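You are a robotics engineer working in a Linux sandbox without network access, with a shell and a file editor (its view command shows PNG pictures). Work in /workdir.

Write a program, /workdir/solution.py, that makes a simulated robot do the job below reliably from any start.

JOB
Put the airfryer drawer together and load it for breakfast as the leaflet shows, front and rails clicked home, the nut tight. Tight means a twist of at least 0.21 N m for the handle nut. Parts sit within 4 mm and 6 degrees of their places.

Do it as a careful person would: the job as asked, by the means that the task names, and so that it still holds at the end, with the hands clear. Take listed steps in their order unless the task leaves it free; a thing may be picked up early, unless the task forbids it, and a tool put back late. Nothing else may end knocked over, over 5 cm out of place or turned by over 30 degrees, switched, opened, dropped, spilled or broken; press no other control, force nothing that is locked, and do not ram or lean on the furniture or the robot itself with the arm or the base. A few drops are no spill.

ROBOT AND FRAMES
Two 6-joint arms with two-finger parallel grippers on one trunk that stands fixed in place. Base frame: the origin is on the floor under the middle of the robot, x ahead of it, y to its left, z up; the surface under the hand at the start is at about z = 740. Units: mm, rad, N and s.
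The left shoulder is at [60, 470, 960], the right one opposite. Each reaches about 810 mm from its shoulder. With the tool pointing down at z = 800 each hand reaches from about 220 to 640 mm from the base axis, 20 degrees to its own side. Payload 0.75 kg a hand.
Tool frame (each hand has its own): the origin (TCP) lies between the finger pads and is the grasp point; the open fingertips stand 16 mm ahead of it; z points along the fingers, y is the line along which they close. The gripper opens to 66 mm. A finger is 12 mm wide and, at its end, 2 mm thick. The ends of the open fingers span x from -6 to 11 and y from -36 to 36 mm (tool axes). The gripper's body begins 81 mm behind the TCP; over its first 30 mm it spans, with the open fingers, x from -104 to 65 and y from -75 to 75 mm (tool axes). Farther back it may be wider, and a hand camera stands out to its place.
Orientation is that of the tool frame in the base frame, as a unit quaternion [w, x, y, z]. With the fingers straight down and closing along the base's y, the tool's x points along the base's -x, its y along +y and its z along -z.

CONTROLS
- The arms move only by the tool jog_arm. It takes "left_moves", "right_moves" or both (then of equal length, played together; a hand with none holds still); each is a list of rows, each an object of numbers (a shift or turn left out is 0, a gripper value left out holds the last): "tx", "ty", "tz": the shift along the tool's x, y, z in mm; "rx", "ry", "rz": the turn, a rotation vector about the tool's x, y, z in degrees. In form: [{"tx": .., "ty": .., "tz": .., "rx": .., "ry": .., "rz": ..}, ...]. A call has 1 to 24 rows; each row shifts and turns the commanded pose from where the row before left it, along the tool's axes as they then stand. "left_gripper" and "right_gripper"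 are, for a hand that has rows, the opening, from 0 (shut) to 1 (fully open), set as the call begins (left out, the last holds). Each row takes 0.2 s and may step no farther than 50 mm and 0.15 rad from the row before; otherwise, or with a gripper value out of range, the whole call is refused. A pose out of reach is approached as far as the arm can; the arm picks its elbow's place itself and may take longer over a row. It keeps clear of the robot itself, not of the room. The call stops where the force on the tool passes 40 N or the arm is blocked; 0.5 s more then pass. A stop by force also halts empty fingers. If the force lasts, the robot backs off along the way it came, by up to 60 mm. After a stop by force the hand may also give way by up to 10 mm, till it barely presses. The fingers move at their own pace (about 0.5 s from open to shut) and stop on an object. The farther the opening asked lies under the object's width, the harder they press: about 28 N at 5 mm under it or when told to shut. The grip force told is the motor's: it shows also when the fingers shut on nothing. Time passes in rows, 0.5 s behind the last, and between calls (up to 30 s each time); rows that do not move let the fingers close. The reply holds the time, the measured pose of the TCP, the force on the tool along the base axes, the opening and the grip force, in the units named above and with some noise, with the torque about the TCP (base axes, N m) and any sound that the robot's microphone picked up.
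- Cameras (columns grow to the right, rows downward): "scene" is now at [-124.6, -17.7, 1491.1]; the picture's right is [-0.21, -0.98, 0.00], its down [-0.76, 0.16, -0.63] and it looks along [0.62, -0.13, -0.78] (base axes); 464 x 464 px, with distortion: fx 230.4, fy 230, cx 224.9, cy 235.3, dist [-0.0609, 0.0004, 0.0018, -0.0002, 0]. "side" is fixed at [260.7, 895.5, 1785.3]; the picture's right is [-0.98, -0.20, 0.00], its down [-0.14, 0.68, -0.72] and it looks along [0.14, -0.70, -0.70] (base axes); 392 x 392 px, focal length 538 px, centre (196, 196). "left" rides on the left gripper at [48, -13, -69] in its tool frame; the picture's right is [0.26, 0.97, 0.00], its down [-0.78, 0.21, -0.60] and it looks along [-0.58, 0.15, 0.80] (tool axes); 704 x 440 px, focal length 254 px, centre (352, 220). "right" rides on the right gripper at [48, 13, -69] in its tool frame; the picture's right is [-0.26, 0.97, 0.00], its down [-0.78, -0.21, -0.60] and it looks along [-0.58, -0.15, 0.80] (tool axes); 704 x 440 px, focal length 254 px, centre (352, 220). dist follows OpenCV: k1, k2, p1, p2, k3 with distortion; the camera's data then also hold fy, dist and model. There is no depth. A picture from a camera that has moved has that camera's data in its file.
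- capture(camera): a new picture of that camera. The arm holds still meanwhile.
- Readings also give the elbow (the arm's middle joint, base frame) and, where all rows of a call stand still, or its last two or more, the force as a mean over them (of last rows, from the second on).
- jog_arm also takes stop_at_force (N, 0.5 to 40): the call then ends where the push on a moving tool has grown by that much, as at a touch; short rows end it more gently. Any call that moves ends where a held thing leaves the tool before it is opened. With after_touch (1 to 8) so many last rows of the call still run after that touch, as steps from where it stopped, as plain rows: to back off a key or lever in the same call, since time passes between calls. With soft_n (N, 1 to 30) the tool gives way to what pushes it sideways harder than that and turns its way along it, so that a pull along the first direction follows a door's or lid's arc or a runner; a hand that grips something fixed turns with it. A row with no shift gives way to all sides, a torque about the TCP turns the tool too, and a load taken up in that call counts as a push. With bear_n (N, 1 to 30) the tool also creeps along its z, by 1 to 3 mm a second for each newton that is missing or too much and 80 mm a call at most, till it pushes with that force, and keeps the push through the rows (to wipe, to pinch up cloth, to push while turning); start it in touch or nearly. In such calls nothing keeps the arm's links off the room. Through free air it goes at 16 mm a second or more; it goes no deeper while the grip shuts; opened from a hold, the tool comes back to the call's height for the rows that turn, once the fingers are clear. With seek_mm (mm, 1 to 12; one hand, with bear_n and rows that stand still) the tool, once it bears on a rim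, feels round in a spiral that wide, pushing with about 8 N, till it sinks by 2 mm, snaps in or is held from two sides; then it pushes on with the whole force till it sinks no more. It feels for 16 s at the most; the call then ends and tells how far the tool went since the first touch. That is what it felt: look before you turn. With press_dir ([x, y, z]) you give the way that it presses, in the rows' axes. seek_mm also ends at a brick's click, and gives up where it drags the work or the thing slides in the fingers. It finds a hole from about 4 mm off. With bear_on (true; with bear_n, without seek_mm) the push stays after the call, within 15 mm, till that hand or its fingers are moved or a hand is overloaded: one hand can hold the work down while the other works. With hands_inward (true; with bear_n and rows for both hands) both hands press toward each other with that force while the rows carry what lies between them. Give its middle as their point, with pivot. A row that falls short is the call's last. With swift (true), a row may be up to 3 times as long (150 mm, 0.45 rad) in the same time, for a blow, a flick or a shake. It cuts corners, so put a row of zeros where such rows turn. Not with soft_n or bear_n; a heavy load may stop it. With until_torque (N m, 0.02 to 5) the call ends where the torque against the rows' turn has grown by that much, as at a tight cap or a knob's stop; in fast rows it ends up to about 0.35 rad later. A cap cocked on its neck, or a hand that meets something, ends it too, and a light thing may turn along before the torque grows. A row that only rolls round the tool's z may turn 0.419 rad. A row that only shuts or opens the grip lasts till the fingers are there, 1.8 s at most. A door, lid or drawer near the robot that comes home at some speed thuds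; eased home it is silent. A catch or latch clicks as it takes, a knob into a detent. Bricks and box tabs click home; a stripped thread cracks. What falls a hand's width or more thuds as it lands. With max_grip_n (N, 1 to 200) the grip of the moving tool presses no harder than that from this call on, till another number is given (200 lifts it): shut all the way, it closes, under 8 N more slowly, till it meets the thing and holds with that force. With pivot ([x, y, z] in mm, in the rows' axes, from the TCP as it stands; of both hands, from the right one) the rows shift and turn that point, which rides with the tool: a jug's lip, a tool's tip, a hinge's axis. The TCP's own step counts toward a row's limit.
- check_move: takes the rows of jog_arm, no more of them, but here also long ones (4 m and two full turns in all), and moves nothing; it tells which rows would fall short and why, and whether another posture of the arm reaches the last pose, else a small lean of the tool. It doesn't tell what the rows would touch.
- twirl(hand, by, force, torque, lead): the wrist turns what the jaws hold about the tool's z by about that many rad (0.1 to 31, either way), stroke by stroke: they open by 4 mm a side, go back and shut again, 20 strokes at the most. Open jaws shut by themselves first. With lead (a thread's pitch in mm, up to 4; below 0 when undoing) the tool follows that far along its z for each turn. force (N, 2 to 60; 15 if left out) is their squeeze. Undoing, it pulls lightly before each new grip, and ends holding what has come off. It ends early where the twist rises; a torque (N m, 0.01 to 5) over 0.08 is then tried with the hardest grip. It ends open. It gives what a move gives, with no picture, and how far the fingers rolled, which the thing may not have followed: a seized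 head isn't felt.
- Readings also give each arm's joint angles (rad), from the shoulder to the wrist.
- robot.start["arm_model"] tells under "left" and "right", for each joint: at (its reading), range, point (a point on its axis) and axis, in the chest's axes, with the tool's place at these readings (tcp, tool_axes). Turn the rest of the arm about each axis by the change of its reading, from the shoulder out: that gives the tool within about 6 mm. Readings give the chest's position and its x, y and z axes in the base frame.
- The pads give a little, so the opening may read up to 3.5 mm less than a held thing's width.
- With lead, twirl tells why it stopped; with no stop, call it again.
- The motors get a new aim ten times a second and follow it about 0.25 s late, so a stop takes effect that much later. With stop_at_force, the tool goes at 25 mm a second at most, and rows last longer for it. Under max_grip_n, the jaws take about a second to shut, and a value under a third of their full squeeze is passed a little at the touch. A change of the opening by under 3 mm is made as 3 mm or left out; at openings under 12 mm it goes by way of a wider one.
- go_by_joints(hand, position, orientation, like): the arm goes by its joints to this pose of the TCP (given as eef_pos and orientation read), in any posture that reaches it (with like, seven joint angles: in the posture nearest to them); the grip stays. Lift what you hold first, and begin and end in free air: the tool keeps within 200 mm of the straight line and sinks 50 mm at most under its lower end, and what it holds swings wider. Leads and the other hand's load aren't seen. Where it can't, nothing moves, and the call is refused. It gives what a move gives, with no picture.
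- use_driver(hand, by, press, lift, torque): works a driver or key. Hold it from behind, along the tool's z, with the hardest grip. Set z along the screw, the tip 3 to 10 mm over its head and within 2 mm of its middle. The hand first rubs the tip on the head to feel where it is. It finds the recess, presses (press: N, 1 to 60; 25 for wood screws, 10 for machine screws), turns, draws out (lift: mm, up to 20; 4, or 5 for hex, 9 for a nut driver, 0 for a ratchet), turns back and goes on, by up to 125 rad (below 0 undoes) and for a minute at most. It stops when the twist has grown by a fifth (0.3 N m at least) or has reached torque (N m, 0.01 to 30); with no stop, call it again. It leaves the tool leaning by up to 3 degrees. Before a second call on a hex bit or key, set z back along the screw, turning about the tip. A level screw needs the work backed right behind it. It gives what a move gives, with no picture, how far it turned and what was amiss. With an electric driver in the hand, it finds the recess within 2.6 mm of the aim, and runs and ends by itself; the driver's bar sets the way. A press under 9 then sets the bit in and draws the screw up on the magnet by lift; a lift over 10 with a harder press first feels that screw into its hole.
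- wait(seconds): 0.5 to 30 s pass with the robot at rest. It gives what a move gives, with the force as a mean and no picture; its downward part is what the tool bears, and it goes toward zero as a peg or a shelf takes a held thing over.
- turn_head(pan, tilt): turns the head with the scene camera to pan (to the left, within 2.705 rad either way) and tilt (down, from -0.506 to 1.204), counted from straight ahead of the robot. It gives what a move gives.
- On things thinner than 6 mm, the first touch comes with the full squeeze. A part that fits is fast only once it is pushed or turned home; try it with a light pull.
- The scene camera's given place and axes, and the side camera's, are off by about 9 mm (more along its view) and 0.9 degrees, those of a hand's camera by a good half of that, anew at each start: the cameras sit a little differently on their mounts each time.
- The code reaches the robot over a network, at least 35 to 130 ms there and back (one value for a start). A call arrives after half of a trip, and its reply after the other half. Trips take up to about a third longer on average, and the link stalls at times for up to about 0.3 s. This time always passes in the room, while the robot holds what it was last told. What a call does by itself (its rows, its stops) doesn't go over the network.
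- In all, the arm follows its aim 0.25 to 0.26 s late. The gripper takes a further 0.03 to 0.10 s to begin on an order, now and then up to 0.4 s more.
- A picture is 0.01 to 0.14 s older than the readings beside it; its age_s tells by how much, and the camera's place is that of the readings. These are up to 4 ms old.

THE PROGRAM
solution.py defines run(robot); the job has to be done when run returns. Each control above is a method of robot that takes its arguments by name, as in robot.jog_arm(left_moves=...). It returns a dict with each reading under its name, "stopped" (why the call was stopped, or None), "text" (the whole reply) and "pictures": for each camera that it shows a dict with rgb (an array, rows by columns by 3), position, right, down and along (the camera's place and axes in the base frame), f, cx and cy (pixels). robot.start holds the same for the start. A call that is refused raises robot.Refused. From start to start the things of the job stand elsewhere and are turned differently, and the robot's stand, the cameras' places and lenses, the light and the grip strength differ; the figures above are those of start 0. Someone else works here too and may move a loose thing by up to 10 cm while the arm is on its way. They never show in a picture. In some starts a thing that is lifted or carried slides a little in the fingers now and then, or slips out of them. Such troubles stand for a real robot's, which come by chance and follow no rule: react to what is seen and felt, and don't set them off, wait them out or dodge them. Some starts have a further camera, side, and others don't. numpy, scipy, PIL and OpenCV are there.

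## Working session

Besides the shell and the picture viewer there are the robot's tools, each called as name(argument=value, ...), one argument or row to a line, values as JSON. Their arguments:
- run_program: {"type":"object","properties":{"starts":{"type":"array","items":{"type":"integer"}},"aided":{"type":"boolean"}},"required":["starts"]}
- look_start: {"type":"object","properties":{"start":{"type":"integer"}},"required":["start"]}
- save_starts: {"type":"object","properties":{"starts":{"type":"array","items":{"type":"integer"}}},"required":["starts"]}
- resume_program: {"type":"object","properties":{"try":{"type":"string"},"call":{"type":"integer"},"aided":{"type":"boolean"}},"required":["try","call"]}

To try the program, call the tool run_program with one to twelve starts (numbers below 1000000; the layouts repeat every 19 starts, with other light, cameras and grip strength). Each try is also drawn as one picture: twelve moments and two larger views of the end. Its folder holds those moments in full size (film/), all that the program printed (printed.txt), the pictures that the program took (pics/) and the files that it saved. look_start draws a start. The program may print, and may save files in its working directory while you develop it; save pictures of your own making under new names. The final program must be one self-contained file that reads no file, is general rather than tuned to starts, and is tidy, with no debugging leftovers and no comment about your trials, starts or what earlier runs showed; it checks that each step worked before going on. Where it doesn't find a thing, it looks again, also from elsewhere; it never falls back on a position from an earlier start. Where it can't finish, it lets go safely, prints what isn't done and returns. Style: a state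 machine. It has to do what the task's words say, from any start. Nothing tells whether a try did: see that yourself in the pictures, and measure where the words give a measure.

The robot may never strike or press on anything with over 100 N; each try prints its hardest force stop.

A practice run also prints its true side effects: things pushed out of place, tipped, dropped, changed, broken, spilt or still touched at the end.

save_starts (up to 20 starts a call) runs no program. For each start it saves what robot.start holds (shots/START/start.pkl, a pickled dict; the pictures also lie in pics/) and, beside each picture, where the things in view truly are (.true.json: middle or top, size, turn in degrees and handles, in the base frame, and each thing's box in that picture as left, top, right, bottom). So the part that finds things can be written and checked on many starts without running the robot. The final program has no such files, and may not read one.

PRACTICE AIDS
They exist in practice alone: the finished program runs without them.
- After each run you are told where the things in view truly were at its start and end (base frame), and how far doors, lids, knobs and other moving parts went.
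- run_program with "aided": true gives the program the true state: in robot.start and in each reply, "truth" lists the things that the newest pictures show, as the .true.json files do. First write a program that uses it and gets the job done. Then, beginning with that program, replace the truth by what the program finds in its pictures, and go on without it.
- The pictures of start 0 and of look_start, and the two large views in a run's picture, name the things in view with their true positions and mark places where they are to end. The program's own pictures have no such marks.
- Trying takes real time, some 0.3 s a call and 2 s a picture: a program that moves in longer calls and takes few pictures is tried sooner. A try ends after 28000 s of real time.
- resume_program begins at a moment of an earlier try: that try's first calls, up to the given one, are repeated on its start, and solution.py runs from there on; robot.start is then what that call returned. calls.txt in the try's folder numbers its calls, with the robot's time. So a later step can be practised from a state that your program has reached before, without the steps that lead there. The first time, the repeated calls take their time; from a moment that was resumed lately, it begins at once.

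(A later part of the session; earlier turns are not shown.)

```bash
cd /workdir && cat src/e_world.py src/f_sight.py
```

```text
# ---------------------------------------------------------------- what is known: one Kalman filter over arms, cameras and parts

CENTRE = np.array([450., 0., 800.])


def spread(shift, turn):
    """Standard deviations of a nudge: mm and degrees, each as one number or three."""
    return np.r_[np.broadcast_to(shift, 3), np.broadcast_to(turn, 3) * DEG]


def hinged(sigma, lever):
    """The errors of a pose whose origin lies at lever from the point about which it may have turned."""
    return np.block([[np.eye(3), -skew(lever)], [np.zeros((3, 3)), np.eye(3)]]) * sigma


def twist(origin, R=np.eye(3)):
    """Turns a nudge about origin, along the axes R, into the same motion about CENTRE along the base's axes."""
    return np.block([[R, skew(origin - CENTRE) @ R], [np.zeros((3, 3)), R]])


class Filter:
    """The errors of all frames as one vector, and its covariance."""

    def __init__(self):
        self.x, self.P = np.zeros(0), np.zeros((0, 0))

    def claim(self, sigma):
        n = len(self.x)
        self.x, self.P = np.pad(self.x, (0, len(sigma))), np.pad(self.P, (0, len(sigma)))
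        block = slice(n, len(self.x))
        self.reset(block, sigma)
        return block

    def reset(self, block, sigma):
        self.x[block] = self.P[block] = self.P[:, block] = 0
        self.loosen(block, sigma)

    def loosen(self, block, sigma):
        """sigma holds standard deviations, or is a matrix with one independent error in each column."""
        self.P[block, block] += sigma @ sigma.T if np.ndim(sigma) == 2 else np.diag(np.square(sigma))

    def fade(self, block, keep, sigma):
        self.x[block] *= keep
        self.P[block] *= keep
        self.P[:, block] *= keep
        self.loosen(block, sigma * np.sqrt(1 - keep ** 2))


class Frame:
    """A pose that is fixed, within some error, in its parent's frame or else in the room."""

    def __init__(self, known, T, sigma, parent=None):
        self.known, self.block = known, known.claim(sigma)
        self.nominal, self.parent = T, parent

    def put(self, T, sigma, parent=None):
        self.nominal, self.parent = T, parent
        self.known.reset(self.block, sigma)

    def loosen(self, sigma):
        self.known.loosen(self.block, sigma)

    @property
    def local(self):
        return nudge(self.nominal, self.known.x[self.block])

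    @property
    def T(self):
        return self.parent.T @ self.local if self.parent else self.local

    def rides_on(self, other):
        return self.parent is other or (isinstance(self.parent, Frame) and self.parent.rides_on(other))

    @property
    def carried(self):
        return isinstance(self.parent, Hand) or (self.parent is not None and self.parent.carried)

    def motion(self):
        """How the frame moves about CENTRE with each entry of the filter's vector."""
        G = self.parent.motion() if self.parent else np.zeros((6, len(self.known.x)))
        G[:, self.block] += twist(self.T[:3, 3], self.parent.T[:3, :3] if self.parent else np.eye(3))
        return G


class Camera(Frame):
    white = np.full(3, 150.)


class Hand:
    """Where an arm's tool truly is: its joints have offsets and give under their load, and a rest changes as it moves."""

    DRIFT = spread(2.2, .45)

    def __init__(self, known, arm):
        self.known, self.arm, self.last, self.parent = known, arm, arm.q, None
        self.held = self.grasp = None
        self.offset = known.claim(np.array([1.2, 1.5, 1.5, 2.2, 2.2, 2.8]) * DEG)
        self.give = known.claim(np.array([.02, .5, .4, .3, .4, .2]) * DEG)
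        self.drift = known.claim(self.DRIFT)
        right, down = [-.256 * arm.sign, .9667, 0], [-.7757, -.2054 * arm.sign, -.5967]
        self.mount = pose((47.8, 12.6 * arm.sign, -69.3), square_up(np.c_[right, down, np.cross(right, down)]))
        self.camera = Camera(known, self.mount, spread(5., .4), self)

    def load(self, q):
        """Each joint's load by the arm's weight, about 1 at the most."""
        T, axes, points = self.arm.chain(q)
        weight = apply(T, (-5, 0, -100))
        return np.sum(np.cross(weight - points, -UP) * axes, 1) / [500, 500, 400, 100, 100, 10]

    def error(self, q):
        return self.known.x[self.offset] + self.known.x[self.give] * self.load(q)

    def pose_at(self, q):
        return nudge(self.arm.forward(q + self.error(q)), self.known.x[self.drift])

    def joints_for(self, T, near=None):
        """The readings at which the tool is truly at T."""
        q = self.arm.solve(nudge(T, -self.known.x[self.drift]), near)
        return q - self.error(q)

    @property
    def T(self):
        return self.pose_at(self.arm.q)

    def motion(self):
        T, axes, points = self.arm.chain(self.arm.q)
        G = np.zeros((6, len(self.known.x)))
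        G[:, self.offset] = np.c_[np.cross(axes, CENTRE - points), axes].T
        G[:, self.give] = G[:, self.offset] * self.load(self.arm.q)
        G[:, self.drift] = twist(T[:3, 3])
        return G

    def catch_up(self, unsure=0.):
        """Forgets some of the changing error, by how far the joints have gone and by what else has happened."""
        gone = np.linalg.norm((self.arm.q - self.last) * [1, 1, 1, 1, 1, .5])
        self.known.fade(self.drift, np.exp(-gone ** 2 / 2 - gone / 12 - unsure - .003), self.DRIFT)
        self.last = self.arm.q

    def bodies(self, T=None, width=None):
        """The shapes of the hand and their poses."""
        T, width = self.T if T is None else T, self.arm.width if width is None else width
        return hand_bodies(T, width) + [(FOREARM_SHAPE, self.arm.forearm(T))]


class Thing(Frame):
    """A part, or the board."""

    def __init__(self, known, kind, colour):
        super().__init__(known, np.eye(4), np.zeros(6))
        self.kind, self.colour, self.shape, self.found = KINDS[kind], colour, KINDS[kind].shape, False
        self.name, self.best = f'{colour} {kind}' if kind == 'mould' else kind, None
        self.seat, self.seated, self.doubted, self.detours, self.misses, self.searches = None, False, False, 0, 0, 0

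    @property
    def middle(self):
        return apply(self.T, self.kind.middle)

    def put(self, T, sigma, parent=None):
        super().put(T, sigma, parent)
        self.found = True

    def turn_like(self, T):
        """Of the poses in which it looks the same, takes the one nearest to T."""
        turn, period = yaw_of(inv(self.T) @ T), self.kind.period
        self.nominal = self.nominal @ pose(R=rz(period * round(turn / period) if period else turn))


class Seat:
    """Where a part belongs on its base, and how far above that place it first meets the base.

    Some parts are pushed home with a force, while the hand feels about for the way in."""

    def __init__(self, base, place, entry, push=0., clicks=False, aside=0.):
        self.base, self.local, self.entry, self.push, self.clicks = base, pose(place), entry, push, clicks
        self.waiting, self.costs = pose((aside, 0, entry + 22)), None

    @property
    def T(self):
        return self.base.T @ self.local

    def on(self, pan_pose):
        return (self.base.seat.on(pan_pose) if self.base.seat else pan_pose) @ self.local
# ---------------------------------------------------------------- pictures and the edges in them

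BINS = 16

# Colours by their brightness and the logarithms of red over green and green over blue, all beside the board's white.
COLOURS = {'dark': lambda light, red, yellow: (light < .58) & (np.hypot(red, yellow) < .2),
           'black': lambda light, red, yellow: (light < .33) & (np.hypot(red, yellow) < .25),
           'charcoal': lambda light, red, yellow: (light < .38) & (np.hypot(red + .03, yellow + .05) < .11),
           'slate': lambda light, red, yellow: (light < .95) & (np.hypot(red + .03, yellow + .06) < .1),
           'grey': lambda light, red, yellow: np.hypot(red + .02, yellow + .03) < .13,
           'red': lambda light, red, yellow: (red > .6) & (yellow < .33),
           'pink': lambda light, red, yellow: (red > .3) & (red < .65) & (yellow > -.02) & (yellow < .25),
           'orange': lambda light, red, yellow: (red > .4) & (yellow > .42),
           'teal': lambda light, red, yellow: red < -.45}


class Picture:
    def __init__(self, data, camera):
        self.camera, self.rgb = camera, np.asarray(data['rgb'])
        self.smooth = cv2.GaussianBlur(self.rgb.astype(np.float32), (0, 0), .6)
        self.size = np.array(self.rgb.shape[1::-1])
        self.focal = np.array([data['f'], data.get('fy', data['f'])])
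        self.middle = np.array([data['cx'], data['cy']]) - .5
        self.bend = data.get('dist')
        grey = self.smooth.mean(2)
        self.grain = max(1.2, 4 * float(np.median(np.abs(grey[1:] - grey[:-1]))))
        self.blind, self._gaps, self._masks = None, None, {}

    def project(self, X):
        """Pixels of points in the camera's frame."""
        xy = X[..., :2] / np.maximum(X[..., 2:], 1.)
        if self.bend is not None:
            k1, k2, p1, p2 = self.bend[:4]
            x, y = np.clip(xy[..., 0], -1.6, 1.6), np.clip(xy[..., 1], -1.6, 1.6)
            r2 = x * x + y * y
            k = 1 + r2 * (k1 + r2 * k2)
            xy = np.stack([x * k + 2 * p1 * x * y + p2 * (r2 + 2 * x * x), y * k + 2 * p2 * x * y + p1 * (r2 + 2 * y * y)], -1)
        return xy * self.focal + self.middle

    def within(self, uv, border=3):
        return np.all((uv > border) & (uv < self.size - 1 - border), -1)

    def colour_at(self, uv):
        uv = np.clip(np.round(uv).astype(int), 0, self.size - 1)
        return self.smooth[uv[..., 1], uv[..., 0]]

    def free(self, uv):
        """Whether pixels lie in the picture and outside its blind spots."""
        if self.blind is None:
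            return self.within(uv)
        pixel = np.clip(uv + .5, 0, self.size - 1).astype(int)
        return self.within(uv) & ~self.blind[pixel[..., 1], pixel[..., 0]]

    def shows(self, colour, uv, slack=0):
        """Whether there is a colour at pixels, or within slack of them."""
        if (colour, slack) not in self._masks:
            rgb = (self.smooth + 2) / self.camera.white
            mask = COLOURS[colour](rgb.mean(2), np.log(rgb[..., 0] / rgb[..., 1]), np.log(rgb[..., 1] / rgb[..., 2]))
            if colour == 'grey':
                mask &= self.gaps.min(0) < 9
            self._masks[colour, slack] = cv2.dilate(mask.astype(np.uint8), np.ones((2 * slack + 1,) * 2)) > 0
        pixel = np.clip(uv + .5, 0, self.size - 1).astype(int)
        return self._masks[colour, slack][pixel[..., 1], pixel[..., 0]]

    def edges_across(self, uv, normal, tone, reach):
        """For each pixel, the places along its normal where an edge crosses, and how clear each is."""
        s = np.arange(-reach - 1, reach + 1.01, .5)
        profile = 0
        for aside in (-1.5, 0, 1.5):
            p = ((uv + aside * normal[:, ::-1] * [-1, 1])[:, None] + s[:, None] * normal[:, None]).astype(np.float32)
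            profile = profile + cv2.remap(self.smooth, p, None, cv2.INTER_LINEAR, borderMode=cv2.BORDER_REPLICATE) / 3
        step = profile[:, 2:] - profile[:, :-2]
        light = step.mean(2)
        hue = np.linalg.norm(step - light[..., None], axis=2)
        g = np.hypot(np.where(light * tone[:, None] > 0, .3 * light, light), .8 * hue)
        before, here, after = g[:, :-2], g[:, 1:-1], g[:, 2:]
        place = s[2:-2] + .5 * np.clip(.5 * (before - after) / np.minimum(before - 2 * here + after, -1e-6), -.5, .5)
        contrast = here / (self.grain + .04 * profile[:, 2:-2].mean(2))
        return place, ((here > before) & (here >= after)) * contrast ** 2 / (1 + contrast ** 2)

    @property
    def gaps(self):
        """Each pixel's distance to the next edge: by the way to its light side, then by its direction alone."""
        if self._gaps is None:
            dx, dy = (cv2.Sobel(self.smooth, cv2.CV_32F, *way, scale=.125) for way in ((1, 0), (0, 1)))
            best = np.argmax(dx * dx + dy * dy, 2)[..., None]
            scale = 100 / (self.grain + .04 * self.smooth.mean(2))
            dx, dy = (np.take_along_axis(d, best, 2)[..., 0] * scale for d in (dx, dy))
            edge = cv2.Canny(*(np.clip(d, -3e4, 3e4).astype(np.int16) for d in (dx, dy)), 90, 140, L2gradient=True) > 0
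            turn = np.arctan2(dy, dx) * BINS / (2 * np.pi)
            gaps = [cv2.distanceTransform((~(edge & (np.abs(wrap(turn - b, BINS)) < .9))).astype(np.uint8), cv2.DIST_L2, 3)
                    for b in range(BINS)]
            self._gaps = np.minimum(gaps + [np.minimum(gaps[b], gaps[b - BINS // 2]) for b in range(BINS)], 60)
        return self._gaps

    def match(self, edges, poses, blur):
        """How well edges lie on the picture's own, for each of many poses of their frame in the camera's."""
        scores = []
        for T in np.array_split(poses.astype(np.float32), len(poses) // 2000 + 1):
            turn = T[:, :3, :3].transpose(0, 2, 1)
            X = edges.point.astype(np.float32) @ turn + T[:, None, :3, 3]
            across = np.cross(X, edges.along.astype(np.float32) @ turn)
            across *= np.sign(np.sum(across * (edges.out.astype(np.float32) @ turn), -1, keepdims=True))
            way = np.round(np.arctan2(across[..., 1], across[..., 0]) * BINS / (2 * np.pi)).astype(int)
            layer = np.where(edges.tone == 0, BINS + way % BINS, (way + (edges.tone > 0) * (BINS // 2)) % BINS)
            uv = self.project(X)
            pixel = np.clip(uv + .5, 0, self.size - 1).astype(int)
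            near = np.exp(-.5 * np.square(self.gaps[layer, pixel[..., 1], pixel[..., 0]] / blur))
            scores.append(np.where(self.free(uv), near, .35) @ edges.weight / edges.weight.sum())
        return np.concatenate(scores)


class Edges:
    """Samples of edges in some frame: each one's point, direction, way out of the part, tone and weight."""

    def __init__(self, point, along, out, tone, weight):
        self.point, self.along, self.out, self.tone, self.weight = point, along, out, tone, weight

    def __len__(self):
        return len(self.point)

    def pick(self, chosen):
        return Edges(self.point[chosen], self.along[chosen], self.out[chosen], self.tone[chosen], self.weight[chosen])

    def thinned(self, most):
        """At most so many samples of equal weight."""
        total = np.cumsum(self.weight)
        if len(self) <= most:
            return self
        few = self.pick(np.searchsorted(total, (np.arange(most) + .5) / most * total[-1]))
        few.weight = np.full(most, total[-1] / most)
        return few

    def moved(self, T):
        return Edges(apply(T, self.point), self.along @ T[:3, :3].T, self.out @ T[:3, :3].T, self.tone, self.weight)

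    @staticmethod
    def joined(many):
        return Edges(*(np.concatenate([getattr(e, key) for e in many]) for key in ('point', 'along', 'out', 'tone', 'weight')))


def edges_of(shape, eye, focal):
    """The edges that a shape shows to an eye in its frame, weighted by their length in pixels."""
    view = eye - shape.point
    first, second = np.sum(unit(view) * shape.n1, 1), np.sum(unit(view) * shape.n2, 1)
    mark = shape.sharp < 0
    crease = (first > 0) & (second > 0) & (shape.sharp > 0)
    pixels = focal * shape.length * np.linalg.norm(np.cross(unit(view), shape.along), axis=1) / np.linalg.norm(view, axis=1)
    edges = Edges(shape.point, shape.along, shape.n1 * ~mark[:, None] + shape.n2, np.where(crease, 0, shape.tone),
                  np.where(crease, shape.sharp, 1) * shape.weight * np.minimum(pixels, 8) / 8)
    edges = edges.pick(np.where(mark, first > .15, crease | (first * second < 0)))
    return edges.pick(~shape.hides(eye, edges.point))


def finger_edges(width, eye):
    """The edges of both fingers in the tool's frame, but for the inner ones of a finger that turns its face away."""
    rows = []
    for k in (1, -1):
        for n, (a, b, out) in enumerate(FINGER_EDGES):
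            if n == 2 or k * eye[1] < width / 2 - 8:
                for t in np.linspace(.04, .96, 5 if n == 0 else 14):
                    rows.append(np.r_[(a + (b - a) * t + [0, width / 2, 0]) * [1, k, 1], unit(b - a) * [1, k, 1], out])
    rows = np.array(rows)
    return Edges(rows[:, :3], rows[:, 3:6], rows[:, 6:], np.full(len(rows), -1), np.ones(len(rows)))


class Trace:
    """The edges of one frame in one picture, as the filter now has them, and the picture's edges beside them."""

    def __init__(self, picture, frame, edges, reach=0):
        C, room = picture.camera.T, edges.moved(frame.T)
        X = apply(inv(C), room.point)
        uv = picture.project(X)
        along = unit(picture.project(X + .1 * room.along @ C[:3, :3]) - uv)
        normal = along[:, ::-1] * [-1, 1]
        normal *= np.sign(np.sum(normal * (picture.project(X + .1 * room.out @ C[:3, :3]) - uv), 1) + 1e-12)[:, None]
        slope = picture.focal[0] / X[:, 2:] * np.c_[normal, -np.sum(normal * X[:, :2], 1) / X[:, 2]] @ C[:3, :3].T
        self.J, self.weight, self.uv = np.c_[slope, np.cross(room.point - CENTRE, slope)], edges.weight, uv
        self.G = frame.motion() - picture.camera.motion()
        if reach:
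            self.place, self.clear = picture.edges_across(uv, normal, edges.tone, reach)

    def doubt(self, P):
        """By how many pixels the edges may be off."""
        return np.sqrt(np.average(np.sum(self.J @ (self.G @ P @ self.G.T) * self.J, 1), weights=self.weight))

    def pull(self, shift, blur):
        """Where the picture's edges draw each sample from the given shift, and how surely."""
        off = self.place - shift[:, None]
        near = self.clear * np.exp(-.5 * np.square(off / blur))
        total = near.sum(1)
        return shift + (near * off).sum(1) / (total + 1e-9), total / (total + .15)


def fit(known, picture, edges, start=None, doubt=None):
    """Updates the filter so that the edges of some frames lie on the picture's; tells what share of each does."""
    prior, frames = known.x.copy(), list(edges)
    if start is not None:
        known.x = start.copy()
    blurs = np.array([np.clip(doubt or Trace(picture, f, edges[f]).doubt(known.P), 1.2, 7) for f in frames])
    while True:
        traces = [Trace(picture, f, edges[f], int(2.5 * b + 1.5)) for f, b in zip(frames, blurs)]
        G = np.vstack([t.G for t in traces])
        cross = known.P @ G.T
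        S, linear, shift = G @ cross, G @ (known.x - prior), np.zeros(len(G))
        for _ in range(4):
            H, b, support = np.zeros((len(G), len(G))), np.zeros(len(G)), {}
            for k, (frame, trace, blur) in enumerate(zip(frames, traces, blurs)):
                own = slice(6 * k, 6 * k + 6)
                target, sure = trace.pull(trace.J @ shift[own], blur)
                support[frame] = float(np.average(sure, weights=trace.weight))
                weight = sure * trace.weight / blur ** 2 / (1 + trace.weight.sum() / 150)
                H[own, own], b[own] = trace.J.T @ (trace.J * weight[:, None]), trace.J.T @ (weight * target)
            gain = np.linalg.inv(np.eye(len(G)) + H @ S)
            change = cross @ (gain @ (b + H @ linear))
            shift = G @ change - linear
        known.x = prior + change
        if blurs.max() <= .8:
            P = known.P - cross @ gain @ H @ cross.T
            known.P = (P + P.T) / 2
            return support
        blurs = np.maximum(blurs * .72, .8)
```

```bash
cd /workdir && cat src/g_world.py src/h_find.py
```

```text
# ---------------------------------------------------------------- the world: hands, parts, and looking at them

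AIM_PIXEL = np.array([0., -.38, 1.])


class World:
    def __init__(self, robot):
        self.rig, self.known, self.rng = Rig(robot), Filter(), np.random.default_rng(0)
        self.hands = {side: Hand(self.known, arm) for side, arm in self.rig.arms.items()}
        self.scene_camera = None
        self.board, self.pan, self.front, self.handle, self.nut, self.plate = (Thing(self.known, *what) for what in (
            ('board', 'grey'), ('pan', 'dark'), ('front', 'dark'), ('handle', 'slate'), ('nut', 'red'), ('plate', 'black')))
        self.moulds = [Thing(self.known, 'mould', colour) for colour in ('teal', 'teal', 'orange', 'orange')]
        self.rails = [Thing(self.known, 'rail', 'grey') for _ in range(2)]
        self.spits = [Thing(self.known, 'spit', 'pink') for _ in range(4)]
        self.parts = [self.pan, self.front, self.plate, self.nut, *self.moulds, *self.spits, self.handle, *self.rails]
        self.leaflet = [self.front, self.handle, self.nut, self.plate, *self.moulds, *self.rails, *self.spits]
        self.front.seat = Seat(self.pan, (107.5, 0, 10), 25.4, push=15., clicks=True, aside=12.)
        self.handle.seat = Seat(self.front, (26.4, 0, 45), 30., push=6.)
        self.nut.seat = Seat(self.front, (26.4, 0, 69.5), 6., push=6.)
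        self.plate.seat = Seat(self.pan, (0, 0, 3), 68.)
        for mould, (x, y) in zip(self.moulds, ((-45, 36), (45, -36), (45, 36), (-45, -36))):
            mould.seat = Seat(self.plate, (x, y, 0), 15.)
        for rail, y in zip(self.rails, (78.5, -78.5)):
            rail.seat = Seat(self.pan, (0, y, 65.6), 17.4, push=20., clicks=True)
        for spit, x in zip(self.spits, (-60, -20, 20, 60)):
            spit.seat = Seat(self.pan, (x, 0, 83.3), 10.)
        self.nut_tight, self.ledge_votes = False, 0.

    @property
    def things(self):
        return [thing for thing in [self.board] + self.parts if thing.found]

    def other(self, hand):
        return self.hands['left' if hand.arm.side == 'right' else 'right']

    # room

    def obstacles(self, but=(), hands=None):
        """Shapes and poses of all that is known, but for some things or hands and what rides on them."""
        bodies = [(thing.shape, thing.T) for thing in self.things if not any(thing is one or thing.rides_on(one) for one in but)]
        return bodies + [body for hand in (self.hands.values() if hands is None else hands) if hand not in but for body in hand.bodies()]

    def room(self, bodies, obstacles, enough=30., need=-np.inf):
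        """How far bodies keep from obstacles, the table and what stands behind the board."""
        corners = np.vstack([apply(T, shape.all) for shape, T in bodies])
        least = min(enough, corners[:, 2].min() - TABLE_TOP)
        if self.board.found:
            behind = apply(inv(self.board.T), corners)
            least = min(least, np.min(BOARD_HALF[1] + 95 + .3 * behind[:, 2] - behind[:, 1]))
        return least_gap(bodies, obstacles, least, need)

    def clear(self, bodies, obstacles, need):
        return self.room(bodies, obstacles, need, need) >= need

    # pictures

    def take(self, hand=None):
        """A picture from a hand's camera, or from the head's."""
        name = hand.arm.side if hand else 'scene'
        data = self.rig.call('capture', camera=name)['pictures'][name]
        C = pose(data['position'], square_up(np.c_[data['right'], data['down'], data['along']]))
        if hand:
            hand.arm.see(C @ inv(hand.mount))
        elif self.scene_camera is None:
            self.scene_camera = Camera(self.known, C, spread(9., .8))
        for each in self.hands.values():
            each.catch_up()
        camera = hand.camera if hand else self.scene_camera
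        camera.picture = Picture(data, camera)
        return camera.picture

    def in_view(self, picture, thing):
        """The edges of a thing that a picture should show."""
        C, T = picture.camera.T, thing.T
        edges = edges_of(thing.shape, apply(inv(T), C[:3, 3]), picture.focal[0])
        X = apply(inv(C) @ T, edges.point)
        edges = edges.pick((X[:, 2] > 25) & picture.within(picture.project(X)))
        blinds = [(other.shape, other.T, -.25) for other in self.things if other is not thing]
        for hand in self.hands.values():
            blinds += [(shape, B, 1.) for shape, B in hand.bodies()[:2 if picture.camera is hand.camera else 4]]
        for shape, B, margin in blinds:
            if len(edges):
                edges = edges.pick(~shape.hides(apply(inv(B), C[:3, 3]), apply(inv(B) @ T, edges.point), margin))
        return edges.thinned(260) if len(edges) else edges

    def views(self, hand, target, distance, heights=(90, 75, 60), rolls=range(0, 360, 20)):
        """Poses of the tool from which its camera has target clear of the fingers, with their joint angles."""
        aim = unit(hand.camera.local[:3, :3] @ AIM_PIXEL)
        side = unit(np.cross(aim, UP))
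        for height in heights:
            for bearing in range(0, 360, 30) if height < 90 else (0,):
                out = rz(bearing * DEG) @ ry(-height * DEG)[:, 0]
                level = rz(bearing * DEG)[:, 1]
                R0 = np.c_[-out, level, np.cross(-out, level)] @ np.c_[aim, side, np.cross(aim, side)].T
                for roll in rolls:
                    R = rot(out * roll * DEG) @ R0
                    T = pose(target + out * distance - R @ hand.camera.local[:3, 3], R)
                    q = hand.joints_for(T)
                    if hand.arm.reaches(T, q, 8):
                        yield T, q, (height, bearing)
# ---------------------------------------------------------------- following and finding things in pictures

FAIR, SURE = .58, .73
HALF_TURN = pose(R=rz(np.pi))
LEDGE = np.mgrid[104:115:5, -20:21:5, 10:11].reshape(3, -1).T


def nudged(poses, d):
    """Many poses, each with its own nudge."""
    out = np.array(np.broadcast_to(poses, (len(d), 4, 4)))
    out[:, :3, :3] = Rotation.from_rotvec(d[:, 3:]).as_matrix() @ out[:, :3, :3]
    out[:, :3, 3] += d[:, :3]
    return out


def distinct(points, scores, apart, most):
    """The indices of the best few that lie apart from each other; points has a row of numbers for each."""
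    order, chosen = np.argsort(-scores), []
    while len(order) and len(chosen) < most:
        chosen.append(order[0])
        order = order[np.linalg.norm(points[order] - points[order[0]], axis=1) > apart]
    return np.array(chosen, int)


def best_fit(known, picture, edges, starts, doubt):
    """Fits from each of several starts, and keeps the fit with the most support."""
    before, results = (known.x, known.P), []
    for start in starts:
        known.x, known.P = before[0].copy(), before[1].copy()
        support = fit(known, picture, edges, start, doubt)
        results.append((sum(support[f] * edges[f].weight.sum() for f in edges), known.x, known.P, support))
    _, known.x, known.P, support = max(results, key=lambda result: result[0])
    return support


def acquire(world, picture, edges):
    """Fits edges that may be far off, all by the same motion: many such motions are tried first."""
    known, C = world.known, picture.camera.T
    G = next(iter(edges)).motion() - picture.camera.motion()
    S = G @ known.P @ G.T + np.diag(spread(.01, .001) ** 2)
    root = np.linalg.cholesky(S)
    room = Edges.joined([e.moved(pose(-CENTRE) @ frame.T) for frame, e in edges.items()]).thinned(90)
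    draws = world.rng.normal(size=(4000, 6)) * 1.2
    for blur, step in ((9, .45), (6, .3), (4, .2), (3, .12), (2, 0)):
        scores = picture.match(room, inv(C) @ nudged(pose(CENTRE), draws @ root.T), blur) - .004 * np.sum(draws ** 2, 1)
        best = draws[distinct(draws, scores, .8, 25 if step else 3)]
        draws = np.vstack([best, np.repeat(best, 60, 0) + world.rng.normal(size=(60 * len(best), 6)) * step])
    return best_fit(known, picture, edges, [known.x + known.P @ G.T @ np.linalg.solve(S, root @ d) for d in best], 2.5)


def regain(world, picture, part, sigma):
    """Seeks a part that may have shifted by sigma, and keeps the new fit if it is the better one. Tells its support."""
    known, edges = world.known, world.in_view(picture, part)
    if edges.weight.sum() < 6:
        return 0.
    before, old = (known.x.copy(), known.P.copy()), support_of(picture, part, edges)
    part.loosen(sigma)
    acquire(world, picture, {part: edges})
    edges = world.in_view(picture, part)
    new = fit(known, picture, {part: edges}, doubt=1.5)[part] if edges.weight.sum() > 6 else 0.
    if new < old + .04:
        known.x, known.P = before
    return max(old, new)


def support_of(picture, frame, edges):
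    return float(np.average(Trace(picture, frame, edges, 3).pull(np.zeros(len(edges)), .8)[1], weights=edges.weight))


def track(world, picture):
    """Fits all that a picture should show, and tells the support for each such thing. If they don't fit well,
    it tries what comes of doubting the camera's place."""
    known, results = world.known, []
    before = known.x.copy(), known.P.copy()
    for doubted in (False, True):
        if doubted:
            known.x, known.P = before
            known.loosen(picture.camera.parent.drift, spread(7., 1.5))
        seen = register(world, picture)
        loose = [sighting for thing, sighting in seen.items() if not thing.carried]
        evidence, amount = sum(each.evidence for each in loose), sum(each.amount for each in loose)
        results.append((evidence - doubted * (4 + .03 * amount), known.x, known.P, seen))
        if evidence >= .27 * amount or picture.camera.parent is None:
            break
    _, known.x, known.P, seen = max(results, key=lambda result: result[0])
    return seen


def register(world, picture):
    def in_view():
        edges = {thing: world.in_view(picture, thing) for thing in world.things}
        return {thing: e for thing, e in edges.items() if e.weight.sum() > 6}

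    known, edges = world.known, in_view()
    loose = {thing: e for thing, e in edges.items() if not thing.carried}
    if not loose or min(Trace(picture, thing, e).doubt(known.P) for thing, e in loose.items()) < 3.5:
        return settle_on(known, picture, edges, None)
    before = known.x.copy(), known.P.copy()
    acquire(world, picture, loose)
    start, edges = known.x, in_view()
    known.x, known.P = before
    return settle_on(known, picture, edges, 2., start)


def settle_on(known, picture, edges, doubt, start=None):
    """Fits edges, leaving out the things that get no support."""
    before, seen = (known.x.copy(), known.P.copy()), {}
    while edges:
        support = fit(known, picture, edges, start, doubt)
        seen.update({thing: Sighting(share, edges[thing].weight.sum()) for thing, share in support.items()})
        if min(support.values()) > .4:
            break
        known.x, known.P = before[0].copy(), before[1].copy()
        edges = {thing: e for thing, e in edges.items() if support[thing] > .4}
    return seen


class Sighting:
    """What share of a thing's edges a picture bore out, and how much edge there was to see."""

    def __init__(self, share, amount):
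        self.share, self.amount, self.evidence = share, amount, (share - .45) * amount


def on_top(world, kind, rest, x, y, yaw):
    """The poses of a part that lies at these places: on the board, on the table, or across the board's edge."""
    n, B = len(x), world.board.T
    poses = nudged(rest, np.c_[np.zeros((n, 5)), yaw])
    poses[:, :3, 3] = Rotation.from_rotvec(np.outer(yaw, UP)).apply(rest[:3, 3]) + np.c_[x, y, np.full(n, BOARD_TOP)]
    local = apply(inv(B), np.c_[x, y, np.full(n, BOARD_TOP)])[:, :2]
    axis = np.argmax(np.abs(local) - BOARD_HALF, 1)
    beyond = np.max(np.abs(local) - BOARD_HALF, 1)
    out = B[:3, axis].T * np.sign(local[np.arange(n), axis])[:, None]
    corners = apply(rest, kind.shape.all)
    foot = Rotation.from_rotvec(np.outer(-yaw, UP)).apply(out) @ corners[corners[:, 2] < 3].T
    step = BOARD_TOP - TABLE_TOP
    across = (beyond > 0) & (beyond + foot.min(1) < 0)
    tilt = np.where(across, np.arcsin(step / np.maximum(beyond + foot.max(1), 2 * step)), 0)
    hinge = np.c_[x, y, np.full(n, BOARD_TOP)] - out * beyond[:, None]
    turn = Rotation.from_rotvec(np.cross(UP, out) * tilt[:, None])
    poses[:, :3, :3], poses[:, :3, 3] = turn.as_matrix() @ poses[:, :3, :3], hinge + turn.apply(poses[:, :3, 3] - hinge)
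    poses[:, 2, 3] -= step * ((beyond > 0) & ~across)
    if kind is KINDS['spit']:
        poses[:, 2, 3] += RACK_RISE * (np.abs(local - RACK_MIDDLE) < RACK_HALF).all(1)
    return poses


def at_rest(world, part):
    """The pose in which a part comes to stand that is let go upright."""
    x, y, _ = part.middle[:, None]
    return on_top(world, part.kind, part.kind.rests[0][0], x, y, np.array([yaw_of(part.T)]))[0]


def resting_doubt(world, thing, T):
    """How unsure a part's pose is that was just seen or put there; near the board's edge it may be tilted."""
    corners = apply(inv(world.board.T) @ T, thing.shape.all)
    beyond = np.max(np.abs(corners[:, :2]) - BOARD_HALF, 1)
    if beyond.min() < 8 and beyond.max() > -3:
        return spread((4, 4, 2), (*[min(8, 300 / thing.shape.radius)] * 2, 4))
    return spread((4, 4, .3), (.5, .5, 4))


def rate(picture, kind, poses, blur):
    """How well a part matches a picture in each of many poses."""
    seen_as = inv(picture.camera.T) @ poses
    eyes = -np.einsum('nji,nj->ni', seen_as[:, :3, :3], seen_as[:, :3, 3]) - kind.middle
    keys = np.round(np.c_[unit(eyes) * 3.5, 2 * np.log(np.linalg.norm(eyes, axis=1))]).astype(int)
    keys, group = np.unique(keys, axis=0, return_inverse=True)
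    scores = np.zeros(len(poses))
    for k, key in enumerate(map(tuple, keys)):
        if key not in kind.shape.views:
            eye = kind.middle + unit(np.add(key[:3], .01)) * np.exp(key[3] / 2)
            kind.shape.views[key] = edges_of(kind.shape, eye, 100.).thinned(56)
        members = np.flatnonzero(group.ravel() == k)
        scores[members] = picture.match(kind.shape.views[key], seen_as[members], blur)
    return scores


def coloured(picture, thing, poses):
    """Whether most spots of a part are in plain view, and have its colour, in each of many poses."""
    seen_as = inv(picture.camera.T) @ poses
    X = thing.kind.spots @ seen_as[:, :3, :3].transpose(0, 2, 1) + seen_as[:, None, :3, 3]
    uv = picture.project(X)
    free = picture.free(uv) & (X[..., 2] > 30)
    right = picture.shows(thing.colour, uv) & free
    return (free.mean(1) > .55) & (right.sum(1) >= .7 * free.sum(1))


def candidates(world, picture, thing, centre, radius):
    """The few poses within radius of centre in which a part matches a picture best."""
    kind, found = thing.kind, []
    scale = np.linalg.norm(picture.camera.T[:3, 3] - centre) / picture.focal[0]
    step = np.clip(kind.shape.radius / 8, 5, 12) * np.clip(scale, .7, 1.3)
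    grid = np.mgrid[-radius:radius + 1:step, -radius:radius + 1:step].reshape(2, -1).T
    grid = grid[np.linalg.norm(grid, axis=1) <= radius] + centre[:2]
    for rest, period in kind.rests:
        turn = 1.2 * step / kind.shape.radius
        inside = np.c_[grid, np.full(len(grid), BOARD_TOP + apply(rest, kind.spots.mean(0))[2])]
        X = apply(inv(picture.camera.T), inside)
        near = grid[picture.free(picture.project(X)) & (X[:, 2] > 30) & picture.shows(thing.colour, picture.project(X), 3)]
        yaws = np.arange(0, max(period, 1e-3), turn)
        draws = np.c_[np.repeat(near, len(yaws), 0), np.tile(yaws, len(near))]
        for shrink, most in ((.5, 30), (.3, 12), (.15, 6), (0, 3)):
            if not len(draws):
                break
            poses = on_top(world, kind, rest, *draws.T)
            right = coloured(picture, thing, poses)
            draws, poses = draws[right], poses[right]
            if not len(draws):
                break
            scores = rate(picture, kind, poses, max(1.3, 1.3 * shrink * step / scale))
            cycle = draws[:, 2] * 2 * np.pi / max(period, 1e-3) * (period > 0)
            best = distinct(np.c_[draws[:, :2], 30 * np.cos(cycle), 30 * np.sin(cycle)], scores, 1.5 * step, most)
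            if not shrink:
                found += [(scores[k], poses[k]) for k in best]
            noise = world.rng.normal(size=(40 * len(best), 3)) * shrink * [step, step, turn * (period > 0)]
            draws = np.vstack([draws[best], np.repeat(draws[best], 40, 0) + noise])
    found.sort(key=lambda each: -each[0])
    return [T for score, T in found[:4] if score > max(.36, found[0][0] - .2)]


def try_poses(world, picture, thing, poses, least=FAIR, doubt=resting_doubt, parent=None, plain=.55):
    """Fits a part from each of some poses, and keeps the best fit, if that is a good one."""
    known, others = world.known, [other for other in world.things if other not in (thing, world.board) and not other.rides_on(thing)]
    before, results = (known.x.copy(), known.P.copy(), thing.nominal, thing.parent, thing.found), []
    for T in poses:
        thing.put(T if parent is None else inv(parent.T) @ T, doubt(world, thing, T), parent)
        edges = world.in_view(picture, thing)
        whole = edges_of(thing.shape, apply(inv(T), picture.camera.T[:3, 3]), picture.focal[0]).weight.sum()
        if edges.weight.sum() > max(5, plain * whole):
            sighting = Sighting(fit(known, picture, {thing: edges}, doubt=2.5)[thing], edges.weight.sum())
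            rivals = [other for other in others if parent is None and gap(thing.shape, thing.T, other.shape, other.T, 0) < -3]
            if sighting.share > least and all(other.best.share < min(SURE, sighting.share) for other in rivals):
                results.append((sighting, rivals, (known.x.copy(), known.P.copy(), thing.nominal, parent, True)))
        known.x, known.P = before[0].copy(), before[1].copy()
    sighting, rivals, state = max(results, key=lambda result: result[0].evidence, default=(None, [], before))
    known.x, known.P, thing.nominal, thing.parent, thing.found = state
    thing.best = sighting or thing.best
    for other in rivals:
        other.found = False
    return sighting


def find(world, picture, thing, centre, radius, least=FAIR):
    """Searches a picture for a part that lies within radius of centre, and has at least so much support."""
    picture.blind = blind_spots(world, picture, thing)
    poses = candidates(world, picture, thing, centre, radius)
    picture.blind = None
    if thing is world.pan and thing.best:
        poses = [T if abs(wrap(yaw_of(T) - yaw_of(thing.T))) < np.pi / 2 else T @ HALF_TURN for T in poses]
    if thing.found and np.linalg.norm(thing.middle[:2] - centre[:2]) < radius:
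        poses = [thing.T] + [T for T in poses if not thing.kind.alike(T, thing.T)]
    return try_poses(world, picture, thing, poses, least)


def blind_spots(world, picture, but):
    """The pixels that are taken by the hands and by known parts."""
    C, mask = picture.camera.T, np.zeros(picture.size[::-1], np.uint8)
    bodies = [(thing.shape, thing.T) for thing in world.parts
              if thing.found and thing is not but and (thing.parent or thing.best.share >= SURE or thing.kind is getattr(but, 'kind', None))]
    for hand in world.hands.values():
        bodies += hand.bodies()[:2 if picture.camera is hand.camera else 4]
    for shape, T in bodies:
        for corners in shape.corners:
            X = apply(inv(C) @ T, corners)
            if X[:, 2].max() > 20:
                X[:, 2] = np.maximum(X[:, 2], 3)
                cv2.fillConvexPoly(mask, cv2.convexHull(np.clip(picture.project(X), -9e3, 9e3).astype(np.int32)), 1)
    return mask > 0


def take_white(world, picture):
    """Tells a picture the colour of the board in it."""
    grid = np.mgrid[-440:441:20, -155:156:20, 0:1].reshape(3, -1).T
    X = apply(inv(picture.camera.T) @ world.board.T, grid)
    picture.blind = blind_spots(world, picture, None)
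    uv = picture.project(X)
    colours = picture.colour_at(uv[picture.free(uv) & (X[:, 2] > 30)])
    picture.blind = None
    if len(colours) > 15:
        picture.camera.white = np.median(colours[colours.min(1) >= np.median(colours.min(1))], 0)


def weigh_ends(world, picture):
    """The pan looks the same from both ends but for its ledge: each picture that shows the ground at an end has a vote."""
    pan, C = world.pan, picture.camera.T
    picture.blind = blind_spots(world, picture, pan)
    for vote, T in ((1, pan.T), (-1, pan.T @ HALF_TURN)):
        X = apply(inv(C) @ T, LEDGE)
        uv = picture.project(X)
        walled = pan.shape.hides(apply(HALF_TURN @ inv(T), C[:3, 3]), apply(HALF_TURN, LEDGE), 4.)
        plain = picture.free(uv) & (X[:, 2] > 30) & ~walled
        dark = picture.shows('charcoal', uv[plain])
        world.ledge_votes += vote * (2 * dark.sum() - len(dark)) / len(LEDGE)
    picture.blind = None
    if world.ledge_votes < 0:
        pan.nominal, world.ledge_votes = pan.nominal @ HALF_TURN, -world.ledge_votes


def find_board(world, picture):
    """The board lies across the robot's view, with its rack on the right."""
    known, board = world.known, world.board
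    x, y, yaw = (a.ravel() for a in np.mgrid[340:640:10, -340:300:14, -112:-67:2.5])
    poses = nudged(pose((0, 0, BOARD_TOP)), np.c_[x, y, np.zeros((len(x), 3)), yaw * DEG])
    edges = edges_of(board.shape, np.array([0, -600., 700.]), 100.).thinned(80)
    scores = picture.match(edges, inv(picture.camera.T) @ poses, 3.)
    before, results = (known.x.copy(), known.P.copy()), []
    for k in distinct(np.c_[x, y, 7 * yaw], scores, 30, 6):
        board.put(poses[k], spread((30, 30, .1), (.03, .03, 3)))
        share = fit(known, picture, {board: world.in_view(picture, board)}, doubt=4.)[board]
        results.append((share, known.x, known.P, poses[k]))
        known.x, known.P = before[0].copy(), before[1].copy()
    share, known.x, known.P, board.nominal = max(results, key=lambda result: result[0])
    return share


def take_stock(world, picture, parts):
    """Checks loose parts against a picture, and searches it for those that are missing or in doubt."""
    seen = track(world, picture)
    take_white(world, picture)
    middle = world.board.T[:3, 3] if picture.camera.parent is None else np.r_[picture.camera.T[:2, 3], BOARD_TOP]
    for part in parts:
        if part in seen and seen[part].amount > .8 * part.best.amount:
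            if not find(world, picture, part, part.middle, 25) and seen[part].share < .5:
                part.found = False
        if not part.found or part.best.share < SURE:
            find(world, picture, part, middle, 560, part.best.share + .06 if part.found else FAIR)
    if world.pan.found and not world.front.parent:
        weigh_ends(world, picture)
```

```bash
cd /workdir && cat src/i_move.py src/j_grasp.py
```

```text
# ---------------------------------------------------------------- moving a hand among the things

def blend(A, B, t):
    return nudge(A, between(A, B) * t)


def lifted(T, height):
    return pose(height * UP) @ T


def apart(A, B):
    """How far two poses are apart, a turn counting as its way at 100 mm."""
    d = between(A, B)
    return max(np.linalg.norm(d[:3]), 100 * np.linalg.norm(d[3:]))


class Mover:
    """Takes one hand to true poses, and looks through its camera."""

    def __init__(self, world, hand):
        self.world, self.hand, self.arm = world, hand, hand.arm

    def bodies(self, T):
        """The hand and its load with the tool at T."""
        shift = T @ inv(self.hand.T)
        return self.hand.bodies(T) + [(thing.shape, shift @ thing.T) for thing in self.world.things if thing.rides_on(self.hand)]

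    def joints(self, T):
        """The joint angles for T, which is first drawn toward the shoulder if it's too far away."""
        while self.arm.stretch(T) > 596:
            T = pose(2 * unit((self.arm.shoulder - apply(T, (0, 0, -HAND))) * [1, 1, .2])) @ T
        return self.hand.joints_for(T)

    def sampled(self, a, b, step):
        n = int(max(apart(self.arm.forward(a), self.arm.forward(b)) / step, np.abs(b - a).max() * 150 / step)) + 1
        return list(np.linspace(a, b, n + 1)[1:])

    def ascent(self, T, q, height, step):
        """The joint angles from q, at which the tool is at T, straight up to a height."""
        path = [q]
        for rise in np.linspace(0, height - T[2, 3], int((height - T[2, 3]) / step) + 2)[1:] if height > T[2, 3] else ():
            path.append(np.clip(path[-1] + wrap(self.joints(lifted(T, rise)) - path[-1]), JOINT_LOW, JOINT_HIGH))
        return path

    def route(self, goal, step):
        """A free way to the joint angles goal, as low as may be: up, across and down."""
        world, hand = self.world, self.hand
        obstacles = world.obstacles(but=[hand])
        ends = [hand.T, hand.pose_at(goal)]
        rooms = [world.room(self.bodies(T), obstacles) for T in ends]

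        def free(path, growth):
            for q in path[::max(1, int(24 / step))]:
                T = hand.pose_at(q)
                need = min(20., *(room - 2 + max(growth * apart(T, end), apart(T, end) / 4 - 40) for room, end in zip(rooms, ends)))
                if not world.clear(self.bodies(T), obstacles, need):
                    return False
            return True

        low = min(T[2, 3] for T in ends)
        for height in (0, low + 35, low + 70, low + 110, low + 160, 1080):
            up, down = (self.ascent(T, q, height, step) for T, q in zip(ends, (self.arm.q, goal)))
            across = self.sampled(up[-1], down[-1], step)
            if free(across, .15) and free(up[1:] + down[1:], 0):
                return up[1:] + up[-1:] * (len(up) > 1) + across + down[::-1]
        raise Trouble(f'the {self.arm.side} hand has no free way')

    def travel(self, T, q=None):
        """Goes to T through free air."""
        path = self.route(self.joints(T) if q is None else q, 22. if self.hand.held else 36.)
        stopped = self.arm.follow(path, settle=True)
        if stopped:
            raise Trouble(f'the {self.arm.side} hand was stopped on its way: {stopped}')

    def line(self, goal, step):
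        """The joint angles along a straight line from the tool's pose to goal."""
        start, path = self.hand.T, [self.arm.q]
        n = int(apart(start, goal) / step) + 1
        for k in range(1, n + 1):
            path.append(self.hand.joints_for(blend(start, goal, k / n), path[-1]))
        return path[1:]

    def glide(self, goal, step=10., settle=True, **how):
        """Goes straight to goal; tells why it was stopped, if it was."""
        return self.arm.follow(self.line(goal, step), settle=settle, **how)

    def come_to(self, goal, within=.7, tries=4):
        """Goes to a goal nearby until the readings agree with it."""
        for _ in range(tries):
            if apart(self.hand.T, goal) < within or self.glide(goal, 6.):
                break
        return apart(self.hand.T, goal)

    def park(self):
        """Holds the hand up at its own side, out of the other's way."""
        T = pose((450, -430 * self.arm.sign, 1150), ry(-80 * DEG) @ DOWN)
        if apart(self.arm.forward(self.arm.q), T) > 40:
            self.travel(T, self.arm.solve(T))
        if not self.arm.in_step:
            with contextlib.suppress(Trouble):
                self.arm.fall_in_step()

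    def face(self, target, distance, heights=(90, 75, 60), across=None):
        """Turns the camera on target, with the picture's width along the direction across if one is given."""
        world, hand = self.world, self.hand

        def cost(view):
            T, q, (height, _) = view
            wide = T[:3, :3] @ hand.camera.local[:3, 0]
            askew = 0 if across is None else 2 * np.arccos(min(1, abs(wide @ across)))
            return abs(heights[0] - height) / 25 + askew + .4 * abs(q[3]) + .25 * np.abs(q - self.arm.q).sum()

        if self.arm.width < OPEN - 5:
            self.arm.grip(OPEN)
        obstacles = world.obstacles(but=[hand])
        for T, q, _ in sorted(world.views(hand, target, distance, heights), key=cost)[:40]:
            if world.clear(self.bodies(T), obstacles, 20):
                self.travel(T, q)
                return True
        return False

    def watch(self, part, base):
        """Puts the camera where it can best tell how a part stands to the one that is to take it, if it can."""
        world, hand, now = self.world, self.hand, self.arm.q
        obstacles, other, options = world.obstacles(but=[hand]), world.other(hand).bodies(), {}
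        for distance in (230, 310, 400):
            views = world.views(hand, (part.middle + base.middle) / 2, distance, (28, 42, 58), range(0, 360, 45))
            for T, q, way in sorted(views, key=lambda view: np.abs(view[1] - now).sum() + 2 * abs(view[1][3])):
                if (way in options or q[4] < .3 or abs(q[3]) > 1.9 or not world.clear(hand.bodies(T), obstacles, 25)
                        or least_gap(hand.bodies(T), other, 70, 70) < 70):
                    continue
                self.arm.q = q
                options[way] = (np.log(vagueness(world, hand.camera.picture, part, base)) + .05 * np.abs(q - now).sum(), T, q)
                self.arm.q = now
            if len(options) > 5:
                break
        if options:
            self.travel(*min(options.values(), key=lambda option: option[0])[1:])
        return bool(options)


def vagueness(world, picture, part, base):
    """About how far off a picture from its camera's present place would leave the part's foot, sideways of base."""
    at = np.c_[np.eye(3), -skew(part.T[:3, 3] - CENTRE)][:2]
    total = 0
    for thing in (part, base):
        about = np.linalg.inv(twist(thing.middle))
        H = about.T @ np.diag(spread(4., 3.) ** -2.) @ about
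        edges = world.in_view(picture, thing)
        if len(edges):
            J = Trace(picture, thing, edges).J
            H += J.T @ (J * edges.weight[:, None]) / (1 + edges.weight.sum() / 60)
        total += np.trace(at @ np.linalg.solve(H, at.T))
    return np.sqrt(total)
# ---------------------------------------------------------------- ways to hold the parts

PAD = np.array([1.5, 0., 10.])


class Grasp:
    """The tool's pose in a part's frame, with the pads on point and closing along across.

    The fingers lean by tilt from the direction toward. Only some grasps serve to put the part into its seat;
    some have one finger inside the part."""

    def __init__(self, point, across, toward, tilt, width, spare, cost=0., squeeze=200., seats=True, inside=False):
        along = rot(across * tilt * DEG) @ toward
        R = np.c_[np.cross(across, along), across, along]
        self.T, self.point = pose(point - R @ PAD, R), np.array(point, float)
        self.width, self.opening, self.squeeze, self.seats = width, min(OPEN, width + spare), squeeze, seats
        self.release, self.inside, self.tilt, self.cost = width + 9, inside, tilt, cost + (tilt / 40) ** 2


def pinches(points, directions, width, spare, toward=(-UP,), most=50, cost=lambda point: 0., **how):
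    return [Grasp(point, k * across, way, tilt, width, spare, cost(point), **how) for point in points for across in directions
            for way in toward for k in (1, -1) for tilt in range(-most, most + 1, 10)]


AROUND = [rz(a * DEG) @ EX for a in range(0, 180, 15)]
GRASPS = {
    'pan': (pinches([(x, k * 78.5, 64) for x in (0, -50, 50) for k in (1, -1)], [EY], 3., 22, cost=lambda p: abs(p[0]) / 80)
            + pinches([(k * 93.5, y, 64) for y in (0, -40, 40) for k in (1, -1)], [EX], 3., 22, cost=lambda p: abs(p[1]) / 80)),
    'front': (pinches([(0, y, 76) for y in (0, -20, 20)], [EX], 19.6, 14, cost=lambda p: abs(p[1]) / 20)
              + pinches([(25, 0, 34)], [EY], 27., 16, [unit((-1, 0, -1))], 20, seats=False)),
    'handle': pinches([(32, 0, 9), (32, 0, 13)], [EY], 24.4, 16, cost=lambda p: (p[2] - 9) / 6),
    'nut': pinches([(0, 0, 10)], AROUND, 29.4, 16, most=30),
    'plate': pinches([(0, 0, 39)], [EX], 7.8, 20) + pinches([(0, 0, 39)], [EY], 29.2, 18, cost=lambda p: .3),
    'mould': [grasp for a in range(0, 360, 15) for R in [rz(a * DEG)] for grasp in
              pinches([R @ (21, 0, 33)], [R @ ry(14 * DEG) @ EX], 2., 18, [R @ ry(14 * DEG) @ -UP], 30, inside=True)],
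    'rail': (pinches([(x, 0, 11) for x in (0, -40, 40)], [EY], 11., 16, cost=lambda p: abs(p[0]) / 25)
             + pinches([(0, 0, 14)], [EY], 11., 9, cost=lambda p: 1.)
             + [grasp for k in (1, -1) for grasp in
                pinches([(x, k * 2.5, 13) for x in (0, -40, 40)], [UP], 26., 14, [-k * EY], 40, seats=False)]),
    'spit': pinches([(0, y, .5) for y in (0, -20, 20)], [EX], 22., 10, cost=lambda p: abs(p[1]) / 20, squeeze=4.)}


def strain(hand, T):
    """How awkward it is for a hand to be at each of many poses; infinite where it can't."""
    q = hand.arm.solve(T) - hand.known.x[hand.offset]
    span = np.maximum(hand.arm.span(q), hand.arm.stretch(T) - 4)
    cost = ((np.maximum(0, span - 540) / 50) ** 2 + (q[..., 3] / 1.5) ** 2 + (q[..., 5] / 2.8) ** 4
            + (np.maximum(0, .6 - q[..., 4]) / .3) ** 2)
    return np.where((span < REACH - 5) & np.all((q > JOINT_LOW + .1) & (q < JOINT_HIGH - .1), -1), cost, np.inf)


def backed(T, way):
    return T @ pose((0, 0, -way))
```

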